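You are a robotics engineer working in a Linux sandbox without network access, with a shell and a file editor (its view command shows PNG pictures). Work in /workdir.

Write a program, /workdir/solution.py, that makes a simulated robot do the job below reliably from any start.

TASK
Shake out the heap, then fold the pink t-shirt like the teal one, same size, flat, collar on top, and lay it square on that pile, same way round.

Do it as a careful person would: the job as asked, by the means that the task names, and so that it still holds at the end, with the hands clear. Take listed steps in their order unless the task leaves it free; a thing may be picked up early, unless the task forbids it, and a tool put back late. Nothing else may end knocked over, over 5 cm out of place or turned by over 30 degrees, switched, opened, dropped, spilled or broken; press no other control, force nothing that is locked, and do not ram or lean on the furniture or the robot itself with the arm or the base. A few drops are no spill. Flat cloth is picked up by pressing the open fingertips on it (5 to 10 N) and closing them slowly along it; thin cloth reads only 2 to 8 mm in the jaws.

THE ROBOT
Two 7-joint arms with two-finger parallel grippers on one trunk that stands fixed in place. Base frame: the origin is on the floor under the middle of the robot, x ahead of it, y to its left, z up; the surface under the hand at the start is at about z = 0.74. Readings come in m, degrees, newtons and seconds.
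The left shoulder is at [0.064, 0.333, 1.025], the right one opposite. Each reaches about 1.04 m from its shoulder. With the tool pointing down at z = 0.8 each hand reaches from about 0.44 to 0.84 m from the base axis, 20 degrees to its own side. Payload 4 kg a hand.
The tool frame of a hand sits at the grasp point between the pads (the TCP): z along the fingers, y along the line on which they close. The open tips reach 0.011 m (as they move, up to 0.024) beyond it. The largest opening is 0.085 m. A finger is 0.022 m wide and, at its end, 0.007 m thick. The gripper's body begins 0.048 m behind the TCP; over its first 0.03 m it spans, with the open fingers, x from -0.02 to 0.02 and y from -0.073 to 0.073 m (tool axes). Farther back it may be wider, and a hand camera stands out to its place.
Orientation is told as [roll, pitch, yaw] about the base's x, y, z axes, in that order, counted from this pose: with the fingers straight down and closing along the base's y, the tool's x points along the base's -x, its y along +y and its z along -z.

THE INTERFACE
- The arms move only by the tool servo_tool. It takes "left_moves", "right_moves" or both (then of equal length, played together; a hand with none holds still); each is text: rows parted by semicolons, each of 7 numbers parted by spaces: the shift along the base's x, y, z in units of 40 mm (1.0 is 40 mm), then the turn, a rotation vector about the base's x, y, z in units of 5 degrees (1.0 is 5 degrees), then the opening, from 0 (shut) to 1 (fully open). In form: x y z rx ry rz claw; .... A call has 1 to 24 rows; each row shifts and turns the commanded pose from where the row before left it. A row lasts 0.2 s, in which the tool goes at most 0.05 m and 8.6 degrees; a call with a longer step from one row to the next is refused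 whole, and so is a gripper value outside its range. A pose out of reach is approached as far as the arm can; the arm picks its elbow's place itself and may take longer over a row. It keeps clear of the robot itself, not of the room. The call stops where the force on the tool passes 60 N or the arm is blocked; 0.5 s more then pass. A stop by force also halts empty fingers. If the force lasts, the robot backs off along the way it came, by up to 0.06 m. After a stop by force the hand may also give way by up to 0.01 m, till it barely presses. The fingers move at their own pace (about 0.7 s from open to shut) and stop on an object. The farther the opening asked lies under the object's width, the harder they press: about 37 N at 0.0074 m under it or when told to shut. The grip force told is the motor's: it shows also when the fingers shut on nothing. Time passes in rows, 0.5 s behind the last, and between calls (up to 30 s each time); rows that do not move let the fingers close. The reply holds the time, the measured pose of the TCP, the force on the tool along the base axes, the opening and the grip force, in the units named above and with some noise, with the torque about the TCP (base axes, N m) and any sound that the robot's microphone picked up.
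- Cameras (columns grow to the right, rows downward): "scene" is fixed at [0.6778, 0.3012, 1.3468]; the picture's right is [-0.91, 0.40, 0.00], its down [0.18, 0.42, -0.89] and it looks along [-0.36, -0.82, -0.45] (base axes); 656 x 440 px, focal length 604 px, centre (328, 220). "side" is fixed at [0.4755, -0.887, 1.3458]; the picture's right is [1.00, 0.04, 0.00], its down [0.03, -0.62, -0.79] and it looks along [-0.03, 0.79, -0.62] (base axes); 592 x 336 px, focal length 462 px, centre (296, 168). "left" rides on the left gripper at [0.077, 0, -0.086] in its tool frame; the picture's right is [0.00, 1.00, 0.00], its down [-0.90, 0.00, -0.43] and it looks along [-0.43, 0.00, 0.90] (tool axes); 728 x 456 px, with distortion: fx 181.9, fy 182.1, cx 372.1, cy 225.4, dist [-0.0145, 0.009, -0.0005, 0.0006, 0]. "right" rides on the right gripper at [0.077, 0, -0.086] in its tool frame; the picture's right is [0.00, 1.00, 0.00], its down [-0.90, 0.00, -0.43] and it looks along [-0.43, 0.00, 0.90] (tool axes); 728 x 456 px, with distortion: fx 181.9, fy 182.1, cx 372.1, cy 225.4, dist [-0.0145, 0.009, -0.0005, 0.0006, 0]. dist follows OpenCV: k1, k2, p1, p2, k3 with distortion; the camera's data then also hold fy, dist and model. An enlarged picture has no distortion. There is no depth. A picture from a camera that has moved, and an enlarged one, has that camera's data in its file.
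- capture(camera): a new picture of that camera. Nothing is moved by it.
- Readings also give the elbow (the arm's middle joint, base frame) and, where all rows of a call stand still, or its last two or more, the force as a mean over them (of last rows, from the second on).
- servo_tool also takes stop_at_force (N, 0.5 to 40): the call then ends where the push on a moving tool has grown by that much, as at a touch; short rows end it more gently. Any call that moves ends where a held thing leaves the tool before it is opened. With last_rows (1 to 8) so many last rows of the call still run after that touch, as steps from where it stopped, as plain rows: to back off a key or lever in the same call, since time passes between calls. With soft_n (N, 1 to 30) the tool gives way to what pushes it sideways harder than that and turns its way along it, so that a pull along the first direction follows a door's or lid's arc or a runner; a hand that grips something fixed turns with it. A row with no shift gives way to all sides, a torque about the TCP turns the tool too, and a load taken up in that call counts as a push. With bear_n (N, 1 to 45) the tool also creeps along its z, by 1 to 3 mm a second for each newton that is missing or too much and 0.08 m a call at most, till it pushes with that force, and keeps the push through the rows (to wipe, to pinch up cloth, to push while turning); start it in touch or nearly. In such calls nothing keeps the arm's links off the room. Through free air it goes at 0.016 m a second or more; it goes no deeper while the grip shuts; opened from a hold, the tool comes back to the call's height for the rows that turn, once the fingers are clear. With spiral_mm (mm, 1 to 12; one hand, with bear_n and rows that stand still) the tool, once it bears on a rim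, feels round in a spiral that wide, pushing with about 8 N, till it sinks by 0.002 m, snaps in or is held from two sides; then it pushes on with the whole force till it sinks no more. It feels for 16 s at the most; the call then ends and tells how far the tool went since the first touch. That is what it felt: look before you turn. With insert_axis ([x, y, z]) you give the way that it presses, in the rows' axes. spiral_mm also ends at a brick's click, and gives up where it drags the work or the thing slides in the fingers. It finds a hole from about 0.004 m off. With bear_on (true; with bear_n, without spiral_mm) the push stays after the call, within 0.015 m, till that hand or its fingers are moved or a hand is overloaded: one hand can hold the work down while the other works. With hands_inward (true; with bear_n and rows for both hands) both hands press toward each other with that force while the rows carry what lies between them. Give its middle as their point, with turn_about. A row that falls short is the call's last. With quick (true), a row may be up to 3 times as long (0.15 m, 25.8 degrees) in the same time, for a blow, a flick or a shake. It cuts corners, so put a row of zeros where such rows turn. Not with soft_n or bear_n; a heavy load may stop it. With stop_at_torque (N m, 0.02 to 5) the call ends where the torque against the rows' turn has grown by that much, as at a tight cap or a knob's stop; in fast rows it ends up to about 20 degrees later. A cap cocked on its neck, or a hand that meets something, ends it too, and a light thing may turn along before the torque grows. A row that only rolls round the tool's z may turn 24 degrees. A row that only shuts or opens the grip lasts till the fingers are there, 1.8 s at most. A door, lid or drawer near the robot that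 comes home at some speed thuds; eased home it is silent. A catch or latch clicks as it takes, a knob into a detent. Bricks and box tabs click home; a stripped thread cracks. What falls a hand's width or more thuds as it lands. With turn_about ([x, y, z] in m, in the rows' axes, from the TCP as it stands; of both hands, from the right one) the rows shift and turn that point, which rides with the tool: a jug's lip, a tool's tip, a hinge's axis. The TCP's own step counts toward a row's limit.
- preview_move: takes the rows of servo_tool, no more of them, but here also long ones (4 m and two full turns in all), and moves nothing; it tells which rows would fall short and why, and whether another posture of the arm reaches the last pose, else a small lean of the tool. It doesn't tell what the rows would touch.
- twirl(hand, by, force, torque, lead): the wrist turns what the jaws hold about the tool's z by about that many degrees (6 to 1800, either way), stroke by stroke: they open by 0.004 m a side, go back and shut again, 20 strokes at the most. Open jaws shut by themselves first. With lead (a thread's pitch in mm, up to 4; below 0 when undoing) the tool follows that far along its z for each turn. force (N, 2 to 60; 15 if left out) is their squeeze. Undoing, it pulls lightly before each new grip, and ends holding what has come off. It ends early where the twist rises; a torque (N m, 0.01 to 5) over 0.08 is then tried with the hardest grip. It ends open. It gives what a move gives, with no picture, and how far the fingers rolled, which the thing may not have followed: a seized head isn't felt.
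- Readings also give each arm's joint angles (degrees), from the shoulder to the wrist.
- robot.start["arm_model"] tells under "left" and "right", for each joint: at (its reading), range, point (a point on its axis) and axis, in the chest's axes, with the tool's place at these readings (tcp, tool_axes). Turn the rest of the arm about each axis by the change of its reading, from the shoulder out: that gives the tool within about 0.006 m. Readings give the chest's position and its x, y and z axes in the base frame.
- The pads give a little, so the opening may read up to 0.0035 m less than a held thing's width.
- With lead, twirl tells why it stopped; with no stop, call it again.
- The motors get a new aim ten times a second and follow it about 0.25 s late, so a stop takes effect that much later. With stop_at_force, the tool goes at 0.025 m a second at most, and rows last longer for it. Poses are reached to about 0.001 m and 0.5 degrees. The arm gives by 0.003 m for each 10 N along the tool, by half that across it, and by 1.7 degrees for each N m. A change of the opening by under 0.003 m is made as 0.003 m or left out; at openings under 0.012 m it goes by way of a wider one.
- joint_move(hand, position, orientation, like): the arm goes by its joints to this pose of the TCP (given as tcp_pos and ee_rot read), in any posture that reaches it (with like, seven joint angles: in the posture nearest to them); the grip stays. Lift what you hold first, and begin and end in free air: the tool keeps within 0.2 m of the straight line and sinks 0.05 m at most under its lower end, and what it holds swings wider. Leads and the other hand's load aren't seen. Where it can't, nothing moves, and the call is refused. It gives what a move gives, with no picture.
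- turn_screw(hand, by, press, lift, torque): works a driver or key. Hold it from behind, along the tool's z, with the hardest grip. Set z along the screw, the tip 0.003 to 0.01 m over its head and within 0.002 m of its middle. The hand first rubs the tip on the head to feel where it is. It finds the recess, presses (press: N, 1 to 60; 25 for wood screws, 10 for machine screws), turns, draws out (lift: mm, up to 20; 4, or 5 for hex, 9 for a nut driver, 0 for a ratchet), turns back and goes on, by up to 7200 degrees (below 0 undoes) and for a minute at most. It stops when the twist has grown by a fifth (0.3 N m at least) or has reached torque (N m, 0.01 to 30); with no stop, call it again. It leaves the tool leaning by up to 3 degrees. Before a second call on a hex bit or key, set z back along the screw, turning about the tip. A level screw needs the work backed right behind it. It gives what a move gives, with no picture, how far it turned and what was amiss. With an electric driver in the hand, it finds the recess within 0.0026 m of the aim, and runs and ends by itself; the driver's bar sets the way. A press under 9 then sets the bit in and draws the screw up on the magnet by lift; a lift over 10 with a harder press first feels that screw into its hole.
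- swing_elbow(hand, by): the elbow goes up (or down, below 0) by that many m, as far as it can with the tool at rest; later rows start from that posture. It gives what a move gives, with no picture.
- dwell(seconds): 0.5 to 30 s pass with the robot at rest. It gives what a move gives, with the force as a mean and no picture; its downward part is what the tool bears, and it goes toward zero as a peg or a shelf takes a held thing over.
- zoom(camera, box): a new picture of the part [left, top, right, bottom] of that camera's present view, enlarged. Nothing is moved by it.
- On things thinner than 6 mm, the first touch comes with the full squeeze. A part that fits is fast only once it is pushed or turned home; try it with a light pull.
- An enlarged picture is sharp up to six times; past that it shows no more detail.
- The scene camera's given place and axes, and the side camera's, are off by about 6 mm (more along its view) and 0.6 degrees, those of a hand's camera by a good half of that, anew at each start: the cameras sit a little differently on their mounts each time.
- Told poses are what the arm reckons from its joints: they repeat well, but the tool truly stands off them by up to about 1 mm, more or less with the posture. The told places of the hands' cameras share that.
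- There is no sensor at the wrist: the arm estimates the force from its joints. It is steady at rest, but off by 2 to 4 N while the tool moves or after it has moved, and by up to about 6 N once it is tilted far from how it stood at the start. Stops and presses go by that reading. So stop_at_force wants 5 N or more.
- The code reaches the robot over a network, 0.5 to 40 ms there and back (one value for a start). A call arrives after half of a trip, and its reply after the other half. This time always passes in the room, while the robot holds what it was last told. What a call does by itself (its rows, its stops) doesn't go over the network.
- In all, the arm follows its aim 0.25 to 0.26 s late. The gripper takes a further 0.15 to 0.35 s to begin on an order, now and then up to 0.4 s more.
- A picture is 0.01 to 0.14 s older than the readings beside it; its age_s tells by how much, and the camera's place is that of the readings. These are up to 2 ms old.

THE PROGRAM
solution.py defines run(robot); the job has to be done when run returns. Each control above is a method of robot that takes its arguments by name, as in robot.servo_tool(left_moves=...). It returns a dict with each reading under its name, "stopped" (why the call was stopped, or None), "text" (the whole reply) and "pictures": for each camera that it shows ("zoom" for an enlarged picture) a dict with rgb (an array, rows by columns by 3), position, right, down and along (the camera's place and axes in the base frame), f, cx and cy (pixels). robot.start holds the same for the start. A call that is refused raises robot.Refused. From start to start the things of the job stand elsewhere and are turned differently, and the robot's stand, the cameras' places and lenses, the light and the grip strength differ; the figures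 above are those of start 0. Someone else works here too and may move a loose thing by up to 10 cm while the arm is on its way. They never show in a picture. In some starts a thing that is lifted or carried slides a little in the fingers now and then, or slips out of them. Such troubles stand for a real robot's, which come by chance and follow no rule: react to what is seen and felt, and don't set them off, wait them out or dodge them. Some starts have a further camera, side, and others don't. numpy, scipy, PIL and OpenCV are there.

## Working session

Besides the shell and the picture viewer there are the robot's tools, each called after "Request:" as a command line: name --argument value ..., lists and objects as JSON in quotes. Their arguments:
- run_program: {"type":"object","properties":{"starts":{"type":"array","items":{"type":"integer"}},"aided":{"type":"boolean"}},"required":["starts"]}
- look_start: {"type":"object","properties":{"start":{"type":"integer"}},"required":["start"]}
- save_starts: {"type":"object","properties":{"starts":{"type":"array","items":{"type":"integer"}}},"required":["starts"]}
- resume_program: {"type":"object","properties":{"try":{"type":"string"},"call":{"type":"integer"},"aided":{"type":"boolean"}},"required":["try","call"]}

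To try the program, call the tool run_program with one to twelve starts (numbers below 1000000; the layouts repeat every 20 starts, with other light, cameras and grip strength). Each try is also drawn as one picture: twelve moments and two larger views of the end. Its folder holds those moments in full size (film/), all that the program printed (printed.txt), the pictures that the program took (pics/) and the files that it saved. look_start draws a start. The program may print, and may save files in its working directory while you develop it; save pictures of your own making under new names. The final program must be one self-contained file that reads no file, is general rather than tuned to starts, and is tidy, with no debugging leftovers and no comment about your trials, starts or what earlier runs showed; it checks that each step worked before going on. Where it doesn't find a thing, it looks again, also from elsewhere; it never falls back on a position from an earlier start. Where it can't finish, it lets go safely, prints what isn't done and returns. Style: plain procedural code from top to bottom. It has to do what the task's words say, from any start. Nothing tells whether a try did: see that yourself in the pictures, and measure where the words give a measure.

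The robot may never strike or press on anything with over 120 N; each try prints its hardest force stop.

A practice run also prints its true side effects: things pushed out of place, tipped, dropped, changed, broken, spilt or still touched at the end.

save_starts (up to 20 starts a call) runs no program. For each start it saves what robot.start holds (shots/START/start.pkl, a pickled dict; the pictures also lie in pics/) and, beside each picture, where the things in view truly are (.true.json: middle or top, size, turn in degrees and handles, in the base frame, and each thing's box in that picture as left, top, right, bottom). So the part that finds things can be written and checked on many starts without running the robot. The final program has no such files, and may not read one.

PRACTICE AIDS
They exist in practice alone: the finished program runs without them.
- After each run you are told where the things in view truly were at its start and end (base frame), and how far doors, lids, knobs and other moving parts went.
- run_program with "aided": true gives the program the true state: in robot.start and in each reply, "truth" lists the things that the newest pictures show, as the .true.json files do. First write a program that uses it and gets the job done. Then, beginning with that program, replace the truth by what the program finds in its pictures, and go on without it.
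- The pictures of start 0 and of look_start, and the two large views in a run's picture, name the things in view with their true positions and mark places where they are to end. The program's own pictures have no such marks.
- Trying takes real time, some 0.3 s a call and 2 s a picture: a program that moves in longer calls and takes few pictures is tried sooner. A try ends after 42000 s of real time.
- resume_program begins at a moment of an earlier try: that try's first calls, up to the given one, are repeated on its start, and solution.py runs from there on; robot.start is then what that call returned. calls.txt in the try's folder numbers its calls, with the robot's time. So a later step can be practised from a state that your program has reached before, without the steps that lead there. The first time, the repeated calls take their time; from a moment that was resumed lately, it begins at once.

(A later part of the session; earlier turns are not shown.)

View /workdir/view/a.png

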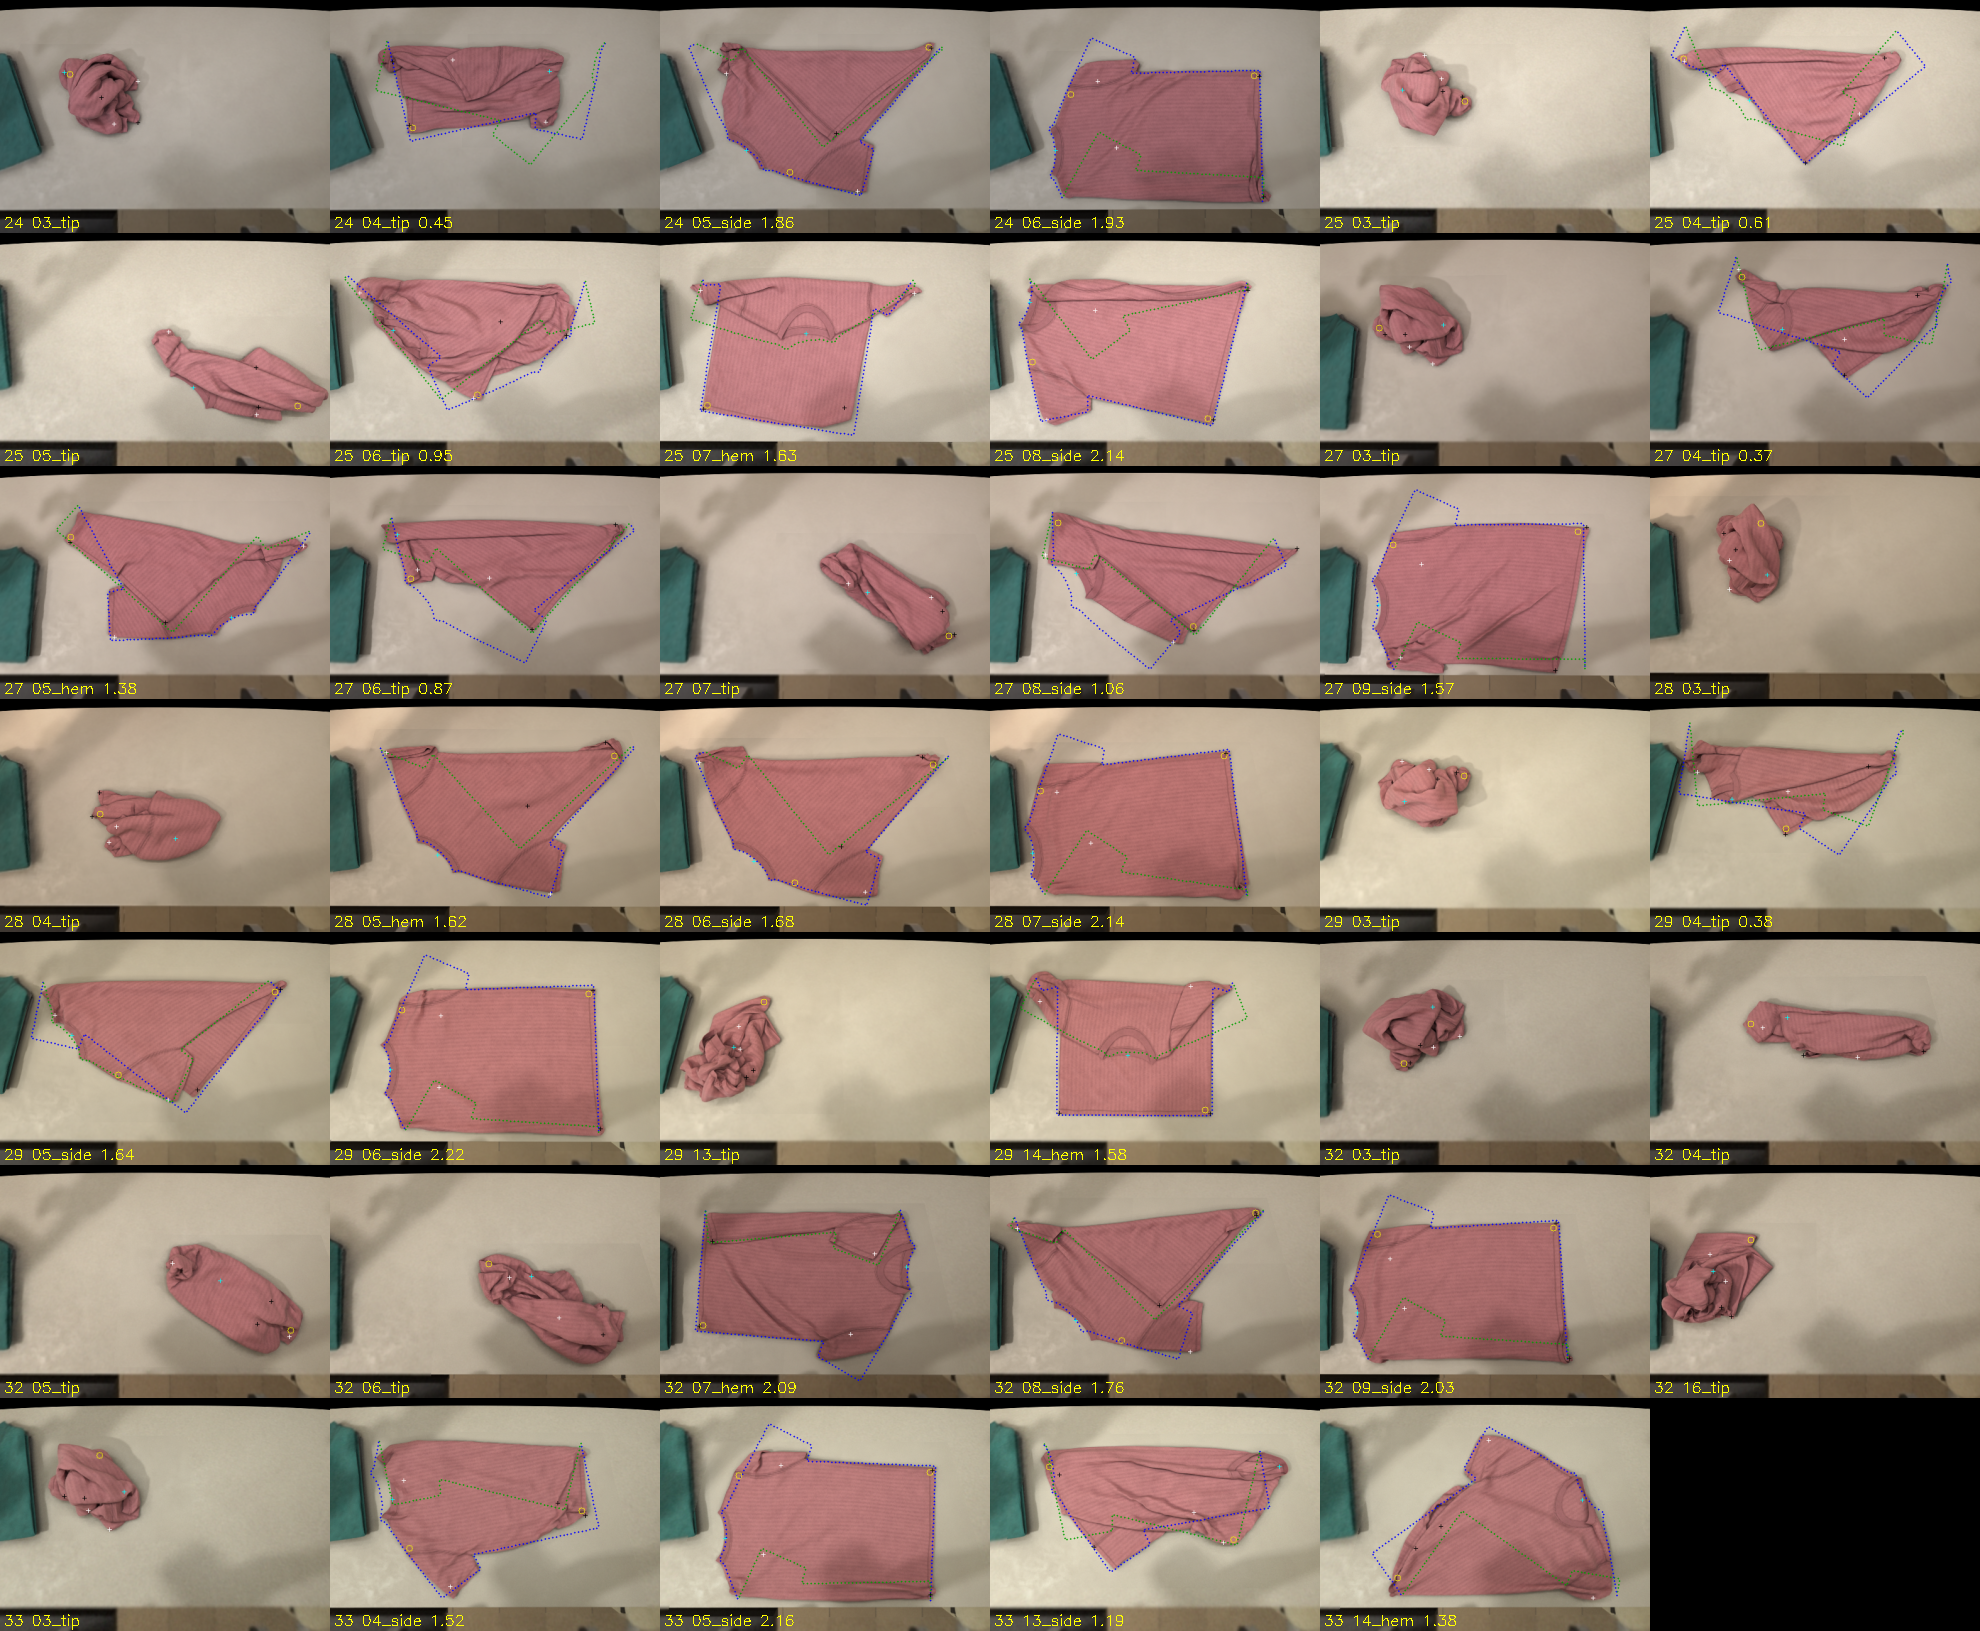

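```bash
cd /workdir; wc -l dev/main.py; cmp dev/main.py solution.py; sed -n 1,420p dev/main.py
```

```text
1265 dev/main.py
"""Shake out the pink t-shirt, fold it like the teal one and lay it on that pile.

Places on the table are complex numbers, x + iy in the base frame. Places on the shirt are
complex too: the way up from the hem + i times the way out from the middle.
"""
import time

import cv2
import numpy as np
from scipy.spatial.transform import Rotation
import os, traceback, pickle  #D
cv2.setNumThreads(1)
np.set_printoptions(precision=3, suppress=True, linewidth=200)  #D

HANDS = ("left", "right")
LOOK = {"left": ([0.44, 0.0, 1.17], [26, 25, -38, 56, 20, 102, -57]),
        "right": ([0.42, -0.62, 1.22], [-47, 24, -20, 42, 9, 112, 32])}
TIP = 0.02            # cloth is held this far beyond the TCP
WRIST = 0.33          # from there back to the wrist
REACH = 0.955         # from the shoulder to a place on the table
INSET = 0.018         # from a folded edge to where its ends are measured
BEND = 0.058          # cloth that is taken up by a fold and by the fingers
LAST_START, LAST_STEP = 28000, 38000   # seconds after which no new fold, and no new step, is begun

RES, X0, Y0, NX, NY = 0.002, 0.10, -1.36, 450, 830
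GX, GY = np.meshgrid(X0 + RES * np.arange(NX), Y0 + RES * np.arange(NY), indexing="ij")
GRID = GX + 1j * GY

HEM, ARMPIT, CUFF, SLEEVE = 0.247j, 0.409 + 0.247j, 0.395 + 0.297j, 0.534 + 0.362j
SHOULDER, NECK, COLLAR, NAPE = 0.621 + 0.183j, 0.660 + 0.091j, 0.676 + 0.077j, 0.657 + 0j
OUTLINE = [0j, HEM, ARMPIT, CUFF, SLEEVE, SHOULDER, NECK, COLLAR, 0.66 + 0.04j, NAPE]
SHEET = 0.2 - 0.55j   # where a drawing of the shirt lies in the grid
ASKEW, WIDTH = "it is not square on the pile", "it is too wide or narrow"

now = {}


class Trouble(Exception):
    """A step did not go as planned."""


def log(*a):  #D
    print(*[np.round(v, 3) if isinstance(v, (float, complex)) else v for v in a], file=open("log.txt", "a"))  #D
def told(tag, hands):  #D
    t = time.time(); r = now  #D
    log(f"[{tag}] real {t - now['last']:.0f} sim {r['time']:.1f} (+{r['time'] - now['sim']:.1f})", r.get("stopped") or "", *[f"\n     {h[0]}:{r[h + '_tcp_pos']} F{r[h + '_ft_force']} w{r[h + '_grip_width']} g{r[h + '_gripper_force']} q{np.round(r[h + '_joint angles']).astype(int).tolist()} {np.round(now['aim'][h][3:6])}" for h in hands])  #D
    now["last"], now["sim"] = t, r["time"]  #D
def truth(name="pink"):  #D
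    t = now.get("truth") or []  #D
    return next((x for x in (t["things"] if isinstance(t, dict) else t) if name in x["name"]), {})  #D
def late(limit):  #D
    if time.time() - now["t0"] > limit: raise TimeoutError("late")  #D
def variant(*options, by=1):  #D
    return options[now["id"] // by % len(options)]  #D
def keep(tag, seen, fit=None, spots=()):  #D
    now["kept"] += 1; name = f"{now['kept']:02d}_{tag}"  #D
    im = np.clip(seen["view"], 0, 255).astype(np.uint8)  #D
    cv2.imwrite(f"v{name}.png", im[..., ::-1]); pickle.dump((fit, spots, truth(), now.get("crease")), open(f"v{name}.pkl", "wb"))  #D
    log("  kept", name, "area", seen["mask"].sum() * RES ** 2, {k: v for k, v in truth().items() if k != "box"})  #D


# ---------------------------------------------------------------- moving the hands

def turned(state):
    """Orientation of a hand state: x, y, z of the grip, heading, tilt, lean, opening."""
    return Rotation.from_euler("ZXY", [state[3], state[5], -state[4]], degrees=True) * Rotation.from_euler("z", 180, degrees=True)


def pointing(state):
    heading, tilt, lean = np.radians(state[3:6])
    flat = (np.sin(tilt) + 1j * np.cos(tilt) * np.sin(lean)) * np.exp(1j * heading)
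    return np.array([flat.real, flat.imag, -np.cos(tilt) * np.cos(lean)])


def tcp(state):
    return state[:3] - TIP * pointing(state)


def xyz(spot, height):
    return np.array([spot.real, spot.imag, height])


def unit(z):
    return z / (np.abs(z) + 1e-12)


def degrees(z):
    return float(np.degrees(np.angle(z)))


def outward(hand, spot):
    """From the shoulder to a place on the table."""
    return spot - complex(*now["shoulder"][hand][:2])


def farthest_x(hand, y, height, reach):
    """How far ahead a hand gets at this y and this height over the table."""
    _, aside, up = [0, y, now["table"] + height] - now["shoulder"][hand]
    return now["shoulder"][hand][0] + np.sqrt(max(reach ** 2 - aside ** 2 - up ** 2, 0))


def on_pile(spots):
    """How far places lie inside the pile's rectangle; below zero outside it."""
    pile = now["pile"]
    local = (spots - pile["middle"]) / pile["axis"]
    return np.minimum(pile["length"] / 2 - abs(local.real), pile["width"] / 2 - abs(local.imag))


def reaches(hand, spot):
    """Whether the hand can pinch cloth at this place of the table."""
    return 0.215 < spot.real < farthest_x(hand, spot.imag, 0.01, REACH) and on_pile(spot) < -0.023


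def strain(hand, states):
    """How far the wrist is outside its easy reach, or too near the other shoulder."""
    wrists = states[:3].T - WRIST * pointing(states).T
    span = {h: np.linalg.norm(wrists - now["shoulder"][h], axis=-1) for h in HANDS}
    other = span[HANDS[hand == "left"]]
    return abs(span[hand] - np.clip(span[hand], 0.28, 0.70)) + np.maximum(0.23 - other, 0)


def within_reach(hand, state):
    """Keep clear of the wall shelf, and swing the hand till its wrist is in easy reach."""
    state = state.copy()
    state[0] = min(state[0], np.interp(state[2] - now["table"], [0.50, 0.54, 0.60, 0.63], [0.82, 0.73, 0.70, 0.60]))
    free = np.array([1.0, 1.0, np.clip((state[2] - now["table"] - 0.03) / 0.1, 0, 1)])
    for _ in range(60):
        excess, *swung = strain(hand, state[:, None] + 0.1 * np.eye(7, 4, -2) * [0, 1, 1, 1])
        gain = free * (np.array(swung) - excess) / 0.1
        if excess < 0.001 or np.linalg.norm(gain) < 4e-4:
            break
        state[3:6] -= min(excess / np.linalg.norm(gain), 2) * gain / np.linalg.norm(gain)
    return state


def way(place=None, heading=None, tilt=None, lean=None, grip=None, rows=1):
    """A waypoint; what is left out stays as it is."""
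    return np.array([*([np.nan] * 3 if place is None else place), heading, tilt, lean, grip, rows], float)


def steps_of(states):
    turns = [turned(s) for s in states]
    return [(tcp(b) - tcp(a), (rb * ra.inv()).as_rotvec(degrees=True))
            for a, b, ra, rb in zip(states, states[1:], turns, turns[1:])]


def resume(hand):
    """Carry on from where the hand truly is."""
    pose = Rotation.from_euler("xyz", now[hand + "_ee_rot"], degrees=True)
    heading, lean, tilt = (pose * Rotation.from_euler("z", 180, degrees=True)).as_euler("ZXY", degrees=True)
    state = now["aim"][hand]
    state[3:6] = state[3] + (heading - state[3] + 180) % 360 - 180, -tilt, lean
    state[:3] = np.array(now[hand + "_tcp_pos"]) + TIP * pointing(state)


def control(name, **arguments):
    """Use one of the robot's controls and note its readings."""
    robot = now["robot"]
    try:
        now.update(getattr(robot, name)(**arguments))
    except robot.Refused as refusal:
        log("REFUSED", name, refusal)  #D
        now.update(robot.dwell(seconds=0.5))
        for hand in HANDS:
            resume(hand)
        raise Trouble(str(refusal))


def strides(path, step):
    """How many times too long each step of the hands is."""
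    return np.max([[max(np.linalg.norm(shift) / step, np.linalg.norm(turn) / min(25, 170 * step))
                    for shift, turn in steps_of(states)] for states in path.values()], axis=0)


def plan(ways, step):
    """The states that the hands pass together, by at most step from one to the next."""
    path = {h: [now["aim"][h]] for h in ways}
    for leg in zip(*ways.values()):
        ends = {h: within_reach(h, np.where(np.isnan(w[:7]), path[h][-1], w[:7])) for h, w in zip(ways, leg)}
        rows = int(max(w[7] for w in leg))
        for _ in range(3):
            part = {h: path[h][-1:] + [within_reach(h, s) for s in np.linspace(path[h][-1], ends[h], rows + 1)[1:]] for h in ways}
            if strides(part, step).max() <= 1:
                break
            rows = int(np.ceil(rows * strides(part, step).max()))
        for h in ways:
            path[h] += part[h][1:]
    while strides(path, step).max() > 1:
        k = strides(path, step).argmax()
        for states in path.values():
            states.insert(k + 1, (states[k] + states[k + 1]) / 2)
    return path


def move(ways, step=0.048, tag="", **options):
    """Lead the hands through their waypoints, in calls that are kept short."""
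    path = plan(ways, step)
    count = len(next(iter(path.values()))) - 1
    for rows in np.array_split(np.arange(count), np.ceil(count / 13)):
        moves = {}
        for h in ways:
            part = path[h][rows[0]:rows[-1] + 2]
            moves[h + "_moves"] = ";".join(" ".join(f"{v:.4f}" for v in [*shift / 0.04, *turn / 5, s[6]])
                                           for (shift, turn), s in zip(steps_of(part), part[1:]))
            now["aim"][h] = part[-1].copy()
        control("servo_tool", **moves, **options, **({"quick": True} if step > 0.05 else {}))
        told(f"{tag} {len(part) - 1}r", ways)  #D
        miss = max(np.linalg.norm(tcp(now["aim"][h]) - now[h + "_tcp_pos"]) for h in ways)
        if miss > 0.012: log("     SHORT", miss, [l for l in now["text"].split("\n") if not l.startswith(("left_", "right_", "chest", "time", "left joint", "right joint", "truth"))][:4])  #D
        if now["stopped"] or miss > 0.012:
            for h in ways:
                resume(h)
        if now["stopped"] and "stop_at_force" in options:
            return
        if now["stopped"] or miss > 0.04:
            raise Trouble(now["stopped"] or "a hand fell short")


def here(hand):
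    return now["aim"][hand][:3].copy()


def to_lookout(hand):
    """Open the hand and hold it over the table, if possible with the elbow out to its own side."""
    place, posture = LOOK[hand]
    state = np.array([*place, 0, 5, 0, now["aim"][hand][6]], float)
    state[2] += now["table"] - 0.74
    for _ in range(0 if np.allclose(state, now["aim"][hand]) else 2):
        try:
            control("joint_move", hand=hand, position=tcp(state).tolist(), like=posture,
                    orientation=turned(state).as_euler("xyz", degrees=True).tolist())
        except Trouble:
            move({hand: [way(state[:3], *state[3:6])]}, 0.1, tag="home")
            continue
        now["aim"][hand] = state
        told("lookout", [hand])  #D
        if now["stopped"]:
            resume(hand)
            raise Trouble(now["stopped"])
        break
    if state[6] < 1:
        move({hand: [way(grip=1)]})


def to_lookouts():
    """Both hands; first the one that is farther from its own side."""
    for hand in HANDS[::-1] if here("right")[1] > -0.3 else HANDS:
        to_lookout(hand)


def feel_height(hand, spot, about):
    """Height of a surface, by touching it with the shut fingers."""
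    move({hand: [way(xyz(spot, about + 0.06), degrees(outward(hand, spot)), 0, 0, 0)]}, 0.1, tag="feel")
    move({hand: [way(xyz(spot, about + 0.025))]}, stop_at_force=6, tag="feel")
    if not now["stopped"]:
        move({hand: [way(xyz(spot, about - 0.02), rows=24)]}, stop_at_force=5, tag="feel")
    height, touched = now[hand + "_tcp_pos"][2] - 0.024, now["stopped"]
    log("  felt", height)  #D
    move({hand: [way(xyz(spot, about + 0.2))]}, 0.1, tag="feel")
    if not touched:
        raise Trouble("no surface where one was expected")
    return height


def holds(hand):
    return now[hand + "_grip_width"] > 0.0008


def check_hold(hands):
    if not all(holds(h) for h in hands):
        raise Trouble("the cloth is not in the fingers")


def pressing(hand, spot, heading, opening, surface):
    """The state in which the open fingertips press lightly on a surface."""
    length = np.interp(opening, [0, 0.25, 0.5, 0.75, 1], [0.024, 0.0239, 0.0222, 0.0179, 0.0107]) - TIP
    for turn in (0, -20, 20, -40, 40, -60, 60, 0):
        state = within_reach(hand, np.array([*xyz(spot, surface + 0.01), heading + turn, 0, 0, opening]))
        if strain(hand, state) < 0.003:
            break
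    tilt = np.radians(state[4])
    ahead = 0.011 * np.cos(tilt) * np.clip(state[4] / 20, -1, 1) - length * np.sin(tilt)
    state[:3] = xyz(spot + ahead * np.exp(1j * np.radians(state[3])),
                    surface + length * np.cos(tilt) + 0.011 * abs(np.sin(tilt)) - 0.002)
    return state


def pinch(targets, opening=0.55, surface=None, over=0.05):
    """Pinch the cloth, and again farther in where the fingers stay empty.

    A target is a place, a heading and the way inward. Returns the places that are held.
    """
    surface = now["table"] if surface is None else surface
    spots, empty = {}, list(targets)
    for deeper in (0, 0.008, 0.018):
        spots.update({h: targets[h][0] + deeper * targets[h][2] for h in empty})
        down = {h: pressing(h, spots[h], targets[h][1], opening, surface) for h in empty}
        above = {h: way(s[:3] + [0, 0, 0.028], *s[3:]) for h, s in down.items()}
        if deeper:
            log("  again", empty)  #D
            move({h: [way(here(h) + [0, 0, 0.028]), way(grip=opening), above[h]] for h in empty}, tag="over")
        else:
            move({h: [way(s[:3] + [0, 0, over + 0.05], *s[3:]), above[h]] for h, s in down.items()}, 0.12, tag="over")
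        move({h: [way(s[:3], *s[3:], rows=2)] for h, s in down.items()}, stop_at_force=25, tag="down")
        for _ in range(3):
            move({h: [way(here(h) + [0, 0, 0.001], grip=0)] for h in empty}, tag="shut")
            if all(now[h + "_grip_width"] < 0.016 for h in empty):
                break
        empty = [h for h in targets if not holds(h)]
        if not empty:
            now.update(crease=None, laid=None, avoid=[])
            return spots
    let_go({h: 0 for h in targets}, opening)
    raise Trouble("the fingers got no cloth")


def let_go(away, opening=0.5):
    """Open the fingers, then draw each hand off the way that away gives for it."""
    move({h: [way(grip=opening), way(here(h) + xyz(0.004 * d, 0.003)), way(here(h) + xyz(0.02 * d, 0.03), rows=2),
              way(here(h) + xyz(0.03 * d, 0.17))] for h, d in away.items()}, 0.08, tag="let go")


# ---------------------------------------------------------------- seeing

def project(camera, points):
    offset = np.asarray(points, float) - camera["position"]
    depth = offset @ camera["along"]
    depth = np.where(depth > 1e-3, depth, np.nan)
    x, y = offset @ camera["right"] / depth, offset @ camera["down"] / depth
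    if camera.get("dist") is not None:
        k1, k2, p1, p2, k3 = camera["dist"]
        r2 = np.where(x * x + y * y > 7, np.nan, x * x + y * y)
        scale = 1 + k1 * r2 + k2 * r2 ** 2 + k3 * r2 ** 3
        x, y = (x * scale + 2 * p1 * x * y + p2 * (r2 + 2 * x * x),
                y * scale + p1 * (r2 + 2 * y * y) + 2 * p2 * x * y)
    pixels = np.stack([camera["f"] * x + camera["cx"], camera.get("fy", camera["f"]) * y + camera["cy"]], -1)
    return np.nan_to_num(pixels, nan=-9).astype(np.float32)


def blur(a, sigma):
    if np.iscomplexobj(a):
        return blur(a.real, sigma) + 1j * blur(a.imag, sigma)
    return cv2.GaussianBlur(a.astype(np.float32), (0, 0), sigma)


def colours(camera, points):
    pixels = project(camera, points)
    return cv2.remap(blur(camera["rgb"], 0.3 + camera["f"] / 1500), pixels[..., 0], pixels[..., 1], cv2.INTER_LINEAR)


def picture(hand, box=None):
    if box is None:
        reply = now["robot"].capture(camera=hand)
    else:
        reply = now["robot"].zoom(camera=hand, box=[int(v) for v in box])
    now["truth"] = reply.get("truth")  #D
    return reply["pictures"][hand if box is None else "zoom"]


def snap(hand, tag):  #D
    picture(hand); log("   pic", sorted(os.listdir("pics"))[-1], tag, {k: v for k, v in truth().items() if k in ("own_corners", "neck", "lies_open")})  #D


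def snaps(tag):  #D
    for c in ("scene", "right", "left"): snap(c, tag)  #D


def is_pink(rgb):
    rgb = blur(rgb, 0.6) + 4
    red, yellow = np.log(rgb[..., 0] / rgb[..., 1]), np.log(rgb[..., 1] / rgb[..., 2])
    return (red - yellow > 0.2) & (red > 0.25) & (red < 1.0) & (yellow < 0.3) & (rgb[..., 0] > 35)


def is_teal(rgb):
    rgb = blur(rgb, 0.6) + 4
    return (np.log(rgb[..., 1] / rgb[..., 0]) > 0.2) & (rgb[..., 1] > 25)


def solid(mask):
    """The largest patch of a mask, with its holes filled."""
    mask = cv2.morphologyEx(mask.astype(np.uint8), cv2.MORPH_CLOSE, np.ones((3, 3), np.uint8))
    rims = cv2.findContours(mask, cv2.RETR_EXTERNAL, cv2.CHAIN_APPROX_SIMPLE)[0]
    patch = np.zeros(mask.shape, np.uint8)
    if rims:
        cv2.drawContours(patch, [max(rims, key=cv2.contourArea)], -1, 1, -1)
    return patch > 0


def depth_in(mask):
    """How far each cell lies inside the mask; below zero outside it."""
    mask = mask.astype(np.uint8)
    inside, outside = (np.minimum(cv2.distanceTransform(m, cv2.DIST_L2, 5), 999) for m in (mask, 1 - mask))
    return RES * (inside - outside + 0.5 - mask)


def at(chart, spots, *more):
    spots = np.asarray(spots)
    rows = np.clip(((spots.real - X0) / RES + 0.5).astype(int), 0, NX - 1)
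    columns = np.clip(((spots.imag - Y0) / RES + 0.5).astype(int), 0, NY - 1)
    return chart[(rows, columns, *more)]


def slope(chart):
    along_x, along_y = np.gradient(chart)
    return along_x + 1j * along_y


def plane(height):
    return np.dstack([GX, GY, np.full_like(GX, height)])


def patch(view, colour):
    return solid(colour(view) & (GX > 0.14))


def glance(hand, height, colour):
    """Where the thing of that colour lies, from a single picture."""
    camera = picture(hand)
    log("   pic", sorted(os.listdir("pics"))[-1], "glance", {k: v for k, v in truth().items() if k in ("own_corners", "neck", "lies_open")})  #D
    now["glance"] = colours(camera, plane(height))  #D
```

```bash
cd /workdir; sed -n 420,860p dev/main.py
```

```text
    now["glance"] = colours(camera, plane(height))  #D
    return patch(colours(camera, plane(height)), colour)


def plan_view(hand, height, colour, tiles=2):
    """The table from straight above, enlarged where the thing of that colour lies."""
    points = plane(height)
    for hand in (hand, HANDS[hand == "left"]):
        whole = picture(hand)
        view = colours(whole, points)
        found = patch(view, colour)
        if found.sum() > 500:
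            break
    else:
        raise Trouble("a shirt is in view of neither hand")
    log("   pic", sorted(os.listdir("pics"))[-1], "plan")  #D
    keep_truth = now["truth"]  #D
    pixels = project(whole, points[found])
    limit = np.array(whole["rgb"].shape[1::-1])
    cuts = np.linspace(np.maximum(pixels.min(0) - 10, 0), np.minimum(pixels.max(0) + 10, limit), tiles + 1)
    for i, j in np.ndindex(tiles, tiles):
        box = np.clip([[cuts[i, 0] - 4, cuts[j, 1] - 4], [cuts[i + 1, 0] + 4, cuts[j + 1, 1] + 4]], 0, limit)
        close = picture(hand, box.ravel())
        pixels = project(close, points)
        shown = ((pixels > 2) & (pixels < np.array(close["rgb"].shape[1::-1]) - 3)).all(-1)
        sharp = colours(close, points)[shown]
        view[shown] = sharp * np.median((view[shown] + 1) / (sharp + 1), axis=0)
    now["truth"] = keep_truth  #D
    return view


def outline(mask):
    depth = depth_in(mask)
    return {"mask": mask, "depth": depth, "out": -unit(slope(blur(depth, 3)))}


def rim_of(seen):
    """Points along an outline, and the way outward at each."""
    rims = cv2.findContours(seen["mask"].astype(np.uint8), cv2.RETR_EXTERNAL, cv2.CHAIN_APPROX_NONE)[0]
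    columns, rows = max(rims, key=len)[::3, 0].T
    return GRID[rows, columns], seen["out"][rows, columns]


def on_outline(seen, spots, out, slack):
    return np.exp(-(at(seen["depth"], spots) / slack) ** 2) * np.clip((at(seen["out"], spots) / out).real - 0.8, 0, 1) / 0.2


def match(seen, points, out, reach):
    """Lay a stretch of rim on the outline, within reach of where it is.

    Returns the share of it that then lies there, and the shift and turn: place = shift + turn * point.
    """
    centre, span = points.mean(), np.arange(-4, 5)
    place, turn = centre, 1
    for step in reach / np.array([4, 12, 36]):
        places = (place + step * (span[:, None] + 1j * span)).reshape(-1, 1, 1)
        turns = turn * np.exp(2j * step * span)[:, None]
        shares = on_outline(seen, places + turns * (points - centre), turns * out, max(step, 0.006)).mean(-1)
        i, j = np.unravel_index((shares - 0.3 * abs(places[..., 0] - centre)).argmax(), shares.shape)
        place, turn = places[i, 0, 0], turns[j, 0]
    return shares[i, j], place - turn * centre, turn


def read(view, mask):
    """A shirt's outline, the run of its knitted ribs, and its seams and edges."""
    seen = outline(mask)
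    inner = seen["depth"] > 0.005
    light = np.log(view.sum(2) + 10)
    fine = (blur(light, 0.8) - blur(light * inner, 3) / (blur(inner, 3) + 1e-6)) * inner
    across = slope(np.clip(fine, -0.02, 0.02)) ** 2 * inner
    ribs = -blur(across, 6) / (blur(abs(across), 6) + 1e-9)
    rise = slope(blur(light, 0.9))
    bend_x, bend_y = slope(rise.real), slope(rise.imag)
    ridge = bend_x.real - bend_y.imag + 2j * bend_x.imag
    dark = (bend_x.real + bend_y.imag + abs(ridge)) / 2 * (seen["depth"] > 0.006)
    crossing = np.clip((dark - 0.008) / 0.010, 0, 1) * ((unit(ridge) * unit(blur(ribs, 14)).conj()).real > 0.3)
    lines = []
    for run in np.exp(2j * np.pi * np.arange(12) / 12):
        line = np.maximum(dark > 0.025, crossing) * ((-unit(ridge) / run).real > 0.7)
        lines.append(blur(cv2.dilate(np.clip(2 * blur(line, 1.5), 0, 1), np.ones((7, 7))), 3))
    seen["view"] = view  #D
    return dict(seen, ribs=ribs, dark=dark, ridge=unit(ridge), lines=np.dstack(lines), spots=GRID[::16, ::16][mask[::16, ::16]])


def look_at_shirt(flat=True):
    """The shirt on the table. Of a heap, only what both hands see at the same place counts."""
    to_lookouts()
    follow_pile(0.006)
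    view = plan_view("right", now["table"] + 0.005, is_pink, 2 if flat else 1)
    mask = patch(view, is_pink)
    if not flat:
        both = solid(mask & glance("left", now["table"] + 0.005, is_pink))
        mask = both if both.sum() > mask.sum() / 3 else mask
    return read(view, mask)


def rectangle(mask):
    """Middle, direction of the long side, length and width of a patch."""
    spots = GRID[mask]
    corners = cv2.boxPoints(cv2.minAreaRect(np.c_[spots.real, spots.imag].astype(np.float32))) @ [1, 1j]
    short, long = sorted(np.diff(corners)[:2], key=abs)
    return corners.mean(), unit(long), abs(long), abs(short)


def find_pile():
    """Note the teal shirt's place, size and outline. Its axis points to the collar, the narrow end."""
    view = plan_view("left", now["top"] - 0.016, is_teal, 1)
    seen = outline(patch(view, is_teal))
    middle, axis, length, width = rectangle(seen["mask"])
    along = ((GRID[seen["mask"]] - middle) / axis).real
    axis *= -np.sign(along[abs(along) > length / 2 - 0.02].sum())
    points, out = rim_of(seen)
    now["pile"] = {"middle": middle, "axis": axis, "length": length, "width": width,
                   "rim": (points - middle) / axis, "out": out / axis}
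    keep("pile", dict(seen, view=view)); log("  pile", middle, degrees(axis), length, width, truth("teal"))  #D


def follow_pile(least):
    """Note it if the pile is seen to have moved by more than least."""
    pile = now["pile"]
    seen = outline(glance("left", now["top"] - 0.016, is_teal))
    share, shift, turn = match(seen, pile["middle"] + pile["axis"] * pile["rim"], pile["axis"] * pile["out"], 0.12)
    middle = shift + turn * pile["middle"]
    log("  follow pile", share, middle - pile["middle"], degrees(turn), truth("teal").get("centre"), truth("teal").get("yaw"))  #D
    if share > 0.45 and abs(middle - pile["middle"]) + 0.15 * abs(turn - 1) > least:
        pile.update(middle=middle, axis=turn * pile["axis"])


def free_y():
    """The y at which the free table ends beside the pile."""
    rim = now["pile"]["middle"] + now["pile"]["axis"] * now["pile"]["rim"]
    return float(np.clip(rim.imag.min() - 0.03, -0.34, -0.20))


def hanging_length(hand):
    """How far the shirt hangs down from the right hand, as this hand's camera sees it."""
    camera = picture(hand)
    log("   pic", sorted(os.listdir("pics"))[-1], "hang", {k: v for k, v in truth().items() if k in ("own_corners", "neck", "lies_open")})  #D
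    top = here("right")
    side = xyz(1j * unit(complex(*(top - camera["position"])[:2])), 0)
    across, drop = np.meshgrid(np.arange(-0.25, 0.25, 0.004), np.arange(0, top[2] - now["table"], 0.004))
    mask = solid(is_pink(colours(camera, top + across[..., None] * side - drop[..., None] * [0, 0, 1])))
    return drop[mask].max() if mask.sum() > 50 else 0.35


# ---------------------------------------------------------------- telling how the shirt lies

def dots(corners, gap=0.02):
    """Points along one side of the shirt, and the way outward at each."""
    points, out = [], []
    for a, b in zip(corners, corners[1:]):
        count = max(1, round(abs(b - a) / gap))
        points += list(a + (b - a) * (np.arange(count) + 0.5) / count)
        out += [1j * unit(b - a)] * count
    return np.array(points), np.array(out)


def both_sides(points):
    return np.r_[points, np.conj(points)]


def drawing(half):
    corners = np.r_[half, np.conj(half)[::-1]] + SHEET
    mask = np.zeros((NX, NY), np.uint8)
    cv2.fillPoly(mask, [np.round(np.c_[corners.imag - Y0, corners.real - X0] / RES).astype(np.int32)], 1)
    return depth_in(mask)


WHOLE = drawing(OUTLINE)
LOOSE = drawing([HEM, 0.3 + 0.247j, 0.3 + 0.33j, 0.55 + 0.38j, 0.68 + 0.33j, COLLAR, NAPE])
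BODY = GRID[::16, ::16][drawing([HEM, ARMPIT, SHOULDER, NECK, COLLAR, NAPE])[::16, ::16] > 0.005] - SHEET
RIM, RIM_OUT = map(both_sides, dots(OUTLINE))
STITCH = both_sides(dots([0.015 + 0j, 0.015 + 0.24j])[0])


def mirror(spots, crease):
    """Mirror in a crease: a point on it and the way from it to where the cloth lies."""
    return crease[0] - crease[1] ** 2 * np.conj(spots - crease[0])


def beside(spots, crease):
    return ((spots - crease[0]) / crease[1]).real


def laid(points, directions, origin, axis, crease):
    """Where points of the shirt, and directions at them, lie when it is folded once."""
    spots = origin + axis * points
    over = beside(spots, crease) < 0
    return (np.where(over, mirror(spots, crease), spots),
            np.where(over, -crease[1] ** 2 * np.conj(axis * directions), axis * directions))


def line_at(seen, spots, run):
    return at(seen["lines"], spots, np.round(np.angle(run * run) / (2 * np.pi) * 12).astype(int) % 12)


def likeness(seen, origin, axis, hidden, crease, slack):
    """How well shirts that are folded once, with some cloth hidden in the crease, match the view."""
    origin, axis, hidden = origin[:, None], axis[:, None], hidden[:, None]
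    fold = (crease[0] - hidden * crease[1], crease[1])
    spots = laid(BODY, 1, origin, axis, fold)[0]
    spilt = np.clip(-at(seen["depth"], spots) / 0.025 - 0.2, 0, 1) * (beside(spots, crease) > 0)
    ribs, covered = unit(at(seen["ribs"], seen["spots"])), -1
    for spots, run in ((seen["spots"], axis), (mirror(seen["spots"], fold), fold[1] ** 2 * np.conj(axis))):
        points = (spots - origin) / axis + SHEET
        alike = np.clip((ribs / run ** 2).real - 0.6, 0, 1) / 0.4
        covered = np.maximum(covered, np.where(at(WHOLE, points) > -0.01, alike, np.clip(at(LOOSE, points) / 0.03, -1, 0)))
    spots, out = laid(RIM, RIM_OUT, origin, axis, fold)
    inner = 0.7 * line_at(seen, spots, 1j * out) * (at(seen["depth"], spots) > 0.02)
    rim = np.maximum(on_outline(seen, spots, out, slack), inner) * (beside(spots, crease) > 0.02)
    hem = line_at(seen, *laid(STITCH, 1j, origin, axis, fold))
    return (0.032 ** 2 * (5 * covered.sum(1) - 12 * spilt.sum(1))
            + 0.012 * (rim.sum(1) + hem.sum(1)) - 3 * hidden[:, 0])


def fit_shirt(seen, crease):
    """The best place for a shirt that is folded once, about where the hands laid it down."""
    spots = GRID[seen["mask"]]
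    ends = []
    for half in np.array_split(spots[np.argsort((spots / crease[1]).imag)], 2):
        ends.append(half[np.argsort(beside(half, crease))[:len(half) // 25]].mean())
    inward = unit(1j * (ends[0] - ends[1]))
    inward = unit(inward + crease[1]) if (inward / crease[1]).real > 0.97 else crease[1]
    crease = (np.mean(ends) - 0.008 * inward, inward)
    ribs = unit(seen["ribs"][seen["depth"] > 0.015][::20])
    runs = np.exp(1j * np.radians(np.arange(0, 180, 3)))
    main = runs[((ribs[:, None] / runs ** 2).real > 0.9).sum(0).argmax()]
    shifts = np.arange(-0.27, 0.28, 0.03)
    shifts = (shifts[:, None] + 1j * shifts).ravel()
    moves = np.array(list(np.ndindex(3, 3, 3, 3))) - 1
    best = {"score": -9}
    for run in main * np.exp(1j * np.radians([-7, 0, 7, 173, 180, 187])):
        origins = seen["spots"].mean() + shifts - 0.35 * run
        scores = likeness(seen, origins, np.full(len(shifts), run), np.full(len(shifts), 0.015), crease, 0.025)
        for _ in range(2):
            origin, axis, hidden = origins[scores.argmax()], run, 0.015
            scores[abs(origins - origin) < 0.09] = -9
            for step in (0.016, 0.016, 0.008, 0.008, 0.004, 0.004, 0.002):
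                axes = axis * np.exp(3j * step * moves[:, 2])
                tries = (origin + 0.35 * (axis - axes) + step * (moves[:, 0] + 1j * moves[:, 1]),
                         axes, np.clip(hidden + step * moves[:, 3], 0, 0.07))
                score = likeness(seen, *tries, crease, 0.015)
                origin, axis, hidden = (t[score.argmax()] for t in tries)
            if score.max() > best["score"]:
                best = {"score": score.max(), "origin": origin, "axis": axis, "crease": crease,
                        "fold": (crease[0] - hidden * inward, inward)}
    if beside(best["origin"] + 0.35 * best["axis"], best["fold"]) < 0:
        best["origin"], best["axis"] = mirror(best["origin"], best["fold"]), -inward ** 2 * np.conj(best["axis"])
    return best


def on_table(fit, points, directions=1):
    return laid(points, directions, fit["origin"], fit["axis"], fit["fold"])


def sided(points, side):
    return np.real(points) + 1j * side * np.imag(points)


def top_edge(out):
    """The point of the shoulder line that lies this far out from the middle."""
    return np.interp(out, np.imag([NECK, SHOULDER, SLEEVE]), np.real([NECK, SHOULDER, SLEEVE])) + 1j * out


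def just_inside(seen, spot, inset):
    for _ in range(3):
        spot = spot + at(seen["out"], spot) * (at(seen["depth"], spot) - inset)
    return complex(spot)


def free_hold(seen, fit, hand, point, inward):
    """Where a hand pinches this point of the rim, and how doubtful it is that nothing else lies there."""
    spot, run = on_table(fit, point + 0.016 * inward)
    holds_ = just_inside(seen, spot, 0.014) - unit(outward(hand, spot)) * np.arange(0, 0.035, 0.005)
    hold = next((s for s in holds_ if reaches(hand, s) and at(seen["depth"], s) > 0.008), None)
    if hold is None:
        return spot, 9
    other = (mirror(fit["origin"] + fit["axis"] * point, fit["fold"]) - fit["origin"]) / fit["axis"]
    if abs(other - point) < 0.14:
        return hold, 0.5 + abs(hold - spot) / 0.06
    return hold, (abs(hold - spot) / 0.03 + 4 * (at(WHOLE, other + SHEET) > -0.02) + 0.7 * (at(LOOSE, other + SHEET) > 0)
                  + ((at(seen["ribs"], just_inside(seen, spot, 0.035)) / run ** 2).real < 0.3))


def rim_holds(seen, fit, hand, side, choices):
    """For choices of rim point, way inward and drawback: the doubt, the place and the point that is held."""
    found = []
    for point, inward, drawback in choices:
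        point, inward = sided(point, side), sided(inward, side)
        spot, doubt = free_hold(seen, fit, hand, point, inward)
        found.append((doubt + drawback, spot, point + 0.016 * inward))
    return found


def hem_holds(seen, fit, side):
    return rim_holds(seen, fit, "right", side, [(HEM, 1 - 1j, 0), (0.19j, 1, 0.4), (0.14j, 1, 0.8)])


def shoulder_holds(seen, fit, side):
    choices = [(top_edge(out), -1, drawback) for out, drawback in ((0.185, 0), (0.14, 0.3), (0.24, 0.3), (0.30, 0.6))]
    return rim_holds(seen, fit, "left", side, choices + [(SLEEVE, -0.6 - 1.2j, 0.7)])


def side_holds(seen, fit):
    """The best two places to lift the shirt by one side: the shoulder in the left hand, the hem in the right."""
    best, least = None, 3.4
    for side in (1, -1):
        for hem in hem_holds(seen, fit, side):
            for top in shoulder_holds(seen, fit, side):
                if hem[0] + top[0] < least and (top[1] - hem[1]).imag > 0.22:
                    best, least = (top[1:], hem[1:]), hem[0] + top[0]
    log("  side holds", least, best)  #D
    return best


def open_side(fit):
    return 1 if (1j * fit["axis"] / fit["fold"][1]).real > 0 else -1


def find_collar(seen, origin, axis):
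    """The share of the collar's rim that shows near where it is guessed, and the shirt's place as that tells it."""
    points, out = map(both_sides, dots([top_edge(0.125), NECK, COLLAR, 0.66 + 0.04j, NAPE], 0.006))
    share, shift, turn = match(seen, origin + axis * points, axis * out, 0.045)
    return share, shift + turn * origin, turn * axis


def neckline(seen, origin, axis):
    """How plainly both halves of the front neckline's deep seam show on a shirt that lies so, from 0 to 1."""
    across, depths, best = np.arange(-0.058, 0.059, 0.004), np.arange(0.06, 0.125, RES)[:, None], 0
    for bend in (9, 12, 15):
        for aside in np.arange(-0.02, 0.021, 0.004):
            spots = origin + axis * (NAPE - depths + bend * across ** 2 + 1j * (across + aside))
            normal = axis * unit(1 - 2j * bend * across)
            seam = np.clip(at(seen["dark"], spots) / 0.008, 0, 1) * ((at(seen["ridge"], spots) / normal ** 2).real > 0.75)
            halves = np.split(cv2.dilate(seam, np.ones((4, 1))), 2, axis=1)
            best = max(best, np.minimum(*(half.mean(1) for half in halves)).max())
    return float(best)


def fold_holds(seen, fit):
    """The ends of the first fold's line, if the shirt lies flat and front up with its collar to the left."""
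    side, half = open_side(fit), now["pile"]["width"] / 2
    share, origin, axis = find_collar(seen, fit["origin"], fit["axis"])
    points, out = dots([-0.05j, HEM], 0.01)
    hem = on_outline(seen, *on_table(fit, sided(points, side), sided(out, side)), 0.02).mean()
    front = neckline(seen, origin, axis)
    log("  flat: collar", share, "hem", hem, "front", front, "score", fit["score"])  #D
    if fit["score"] < 1.5 or share < 0.45 or hem < 0.55 or front < 0.75 or fit["axis"].imag < 0.8:
        return None
    pair = []
    for hand, origin, axis, point, inward in (("left", origin, axis, top_edge(half + 0.019), -1),
                                              ("right", fit["origin"], fit["axis"], 1j * (half + 0.027), 1)):
        point = sided(point, side)
        line = origin + axis * (point + inward * np.arange(-0.03, 0.03, 0.001))
        inside = at(seen["depth"], line) > 0
        spot = line[inside.argmax()] + 0.014 * inward * axis
        if inside[0] or not inside[-6] or not reaches(hand, spot):
            log("  no fold hold", hand, spot, inside[0], inside[-6])  #D
            return None
        pair.append((spot, point + 0.014 * inward))
    return pair


def best_tip(seen):
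    """A corner of the shirt that sticks out, is smooth, and was not held last."""
    spots = rim_of(seen)[0]
    bulk = blur(seen["mask"], 14)
    smooth = abs(blur(seen["ribs"] * seen["mask"], 14)) / (bulk + 1e-6)
    worth = at(0.4 * smooth - 3 * bulk, spots) + 1.5 * abs(spots - seen["spots"].mean())
    for spot, weight in now["avoid"]:
        worth -= weight * np.exp(-(abs(spots - spot) / 0.15) ** 2)
    for tip in spots[np.argsort(-worth)]:
        spot, inward = tip_hold(seen["mask"], tip)
        if reaches("right", spot):
            return spot, inward
    raise Trouble("the shirt is out of reach")


def tip_hold(mask, tip):
    spots = GRID[mask]
    inward = unit(spots[abs(spots - tip) < 0.06].mean() - tip)
    return tip + 0.02 * inward, inward


def heading_along(hand, spot, direction):
    """The heading along this direction, or against it, that comes easiest to the hand."""
    easy = degrees(outward(hand, spot))
    return easy + np.clip((degrees(direction) - easy + 90) % 180 - 90, -55, 55)


# ---------------------------------------------------------------- shaking out

def aloft(hand, spot, height, tilt=None):
    return way(xyz(spot, now["table"] + height), degrees(outward(hand, spot)), tilt, 0)


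def hang_up(spot, inward, surface=None):
    """Pinch the shirt there with the right hand, lift it, shake it, and tell how long it hangs."""
    watch = {"left": [way([0.52, -0.04, now["table"] + 0.44], -62, 75)]}
    high, height = 0.54 - 0.52j, 0.86
    if surface is None:
        move(watch, 0.12, tag="watch")
        pinch({"right": (spot, heading_along("right", spot, inward), inward)}, over=0.1)
        move({"right": [aloft("right", (spot + high) / 2, 0.3), aloft("right", high, height, 55)]}, 0.135, tag="hang")
    else:
        move({"left": [way([0.3, 0.5, now["table"] + 0.44])]}, 0.12, tag="aside")
        pinch({"right": (spot, heading_along("right", spot, inward), inward)}, surface=surface, over=0.1)
        move({"right": [aloft("right", spot - 0.05j, 0.3, 30), aloft("right", (spot + high) / 2, 0.55, 55)]}, 0.1, tag="off")
        move({"right": [aloft("right", high, height, 55)]}, 0.135, tag="hang")
        to_lookout("left")
        move(watch, 0.12, tag="watch")
    swing = 0.06 * unit(outward("right", high))
    move({"right": [aloft("right", high - swing + k * swing, height - 0.04 * abs(k - 1)) for k in (-1, 1, -1, 1, 1)]}, 0.145, tag="shake")
    check_hold(["right"])
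    return hanging_length("left")


def lay_bundle(length):
    """Lay the hanging shirt down in a row."""
    start = 0.5 + 1j * (free_y() - 0.14)
    end = start - 1j * length
    move({"right": [aloft("right", start, length + 0.01, 30)]}, 0.12, tag="bundle")
    move({"right": [aloft("right", end, 0.06, 10)]}, 0.12, tag="bundle")
    let_go({"right": -1j}, 0.9)
    now["avoid"] = [(end, 2.0)]


def stretch(span, longest):
    """Part the hands till the cloth between them is just taut."""
    while True:
        along = (here("left") - here("right")) / span
        pull = (np.array(now["right_ft_force"]) - now["left_ft_force"]) @ along / 2
        log("  span", span, "pull", pull)  #D
        if pull > 2.8 or span + 0.01 > longest:
            return span - np.clip((pull - 3) * 0.008, 0, 0.04)
        more = min(0.03, longest - span)
        move({"right": [way(here("right") - more * along)]}, tag="stretch")
        span += more


def abreast(x, y, span, height, heading, tilt):
```

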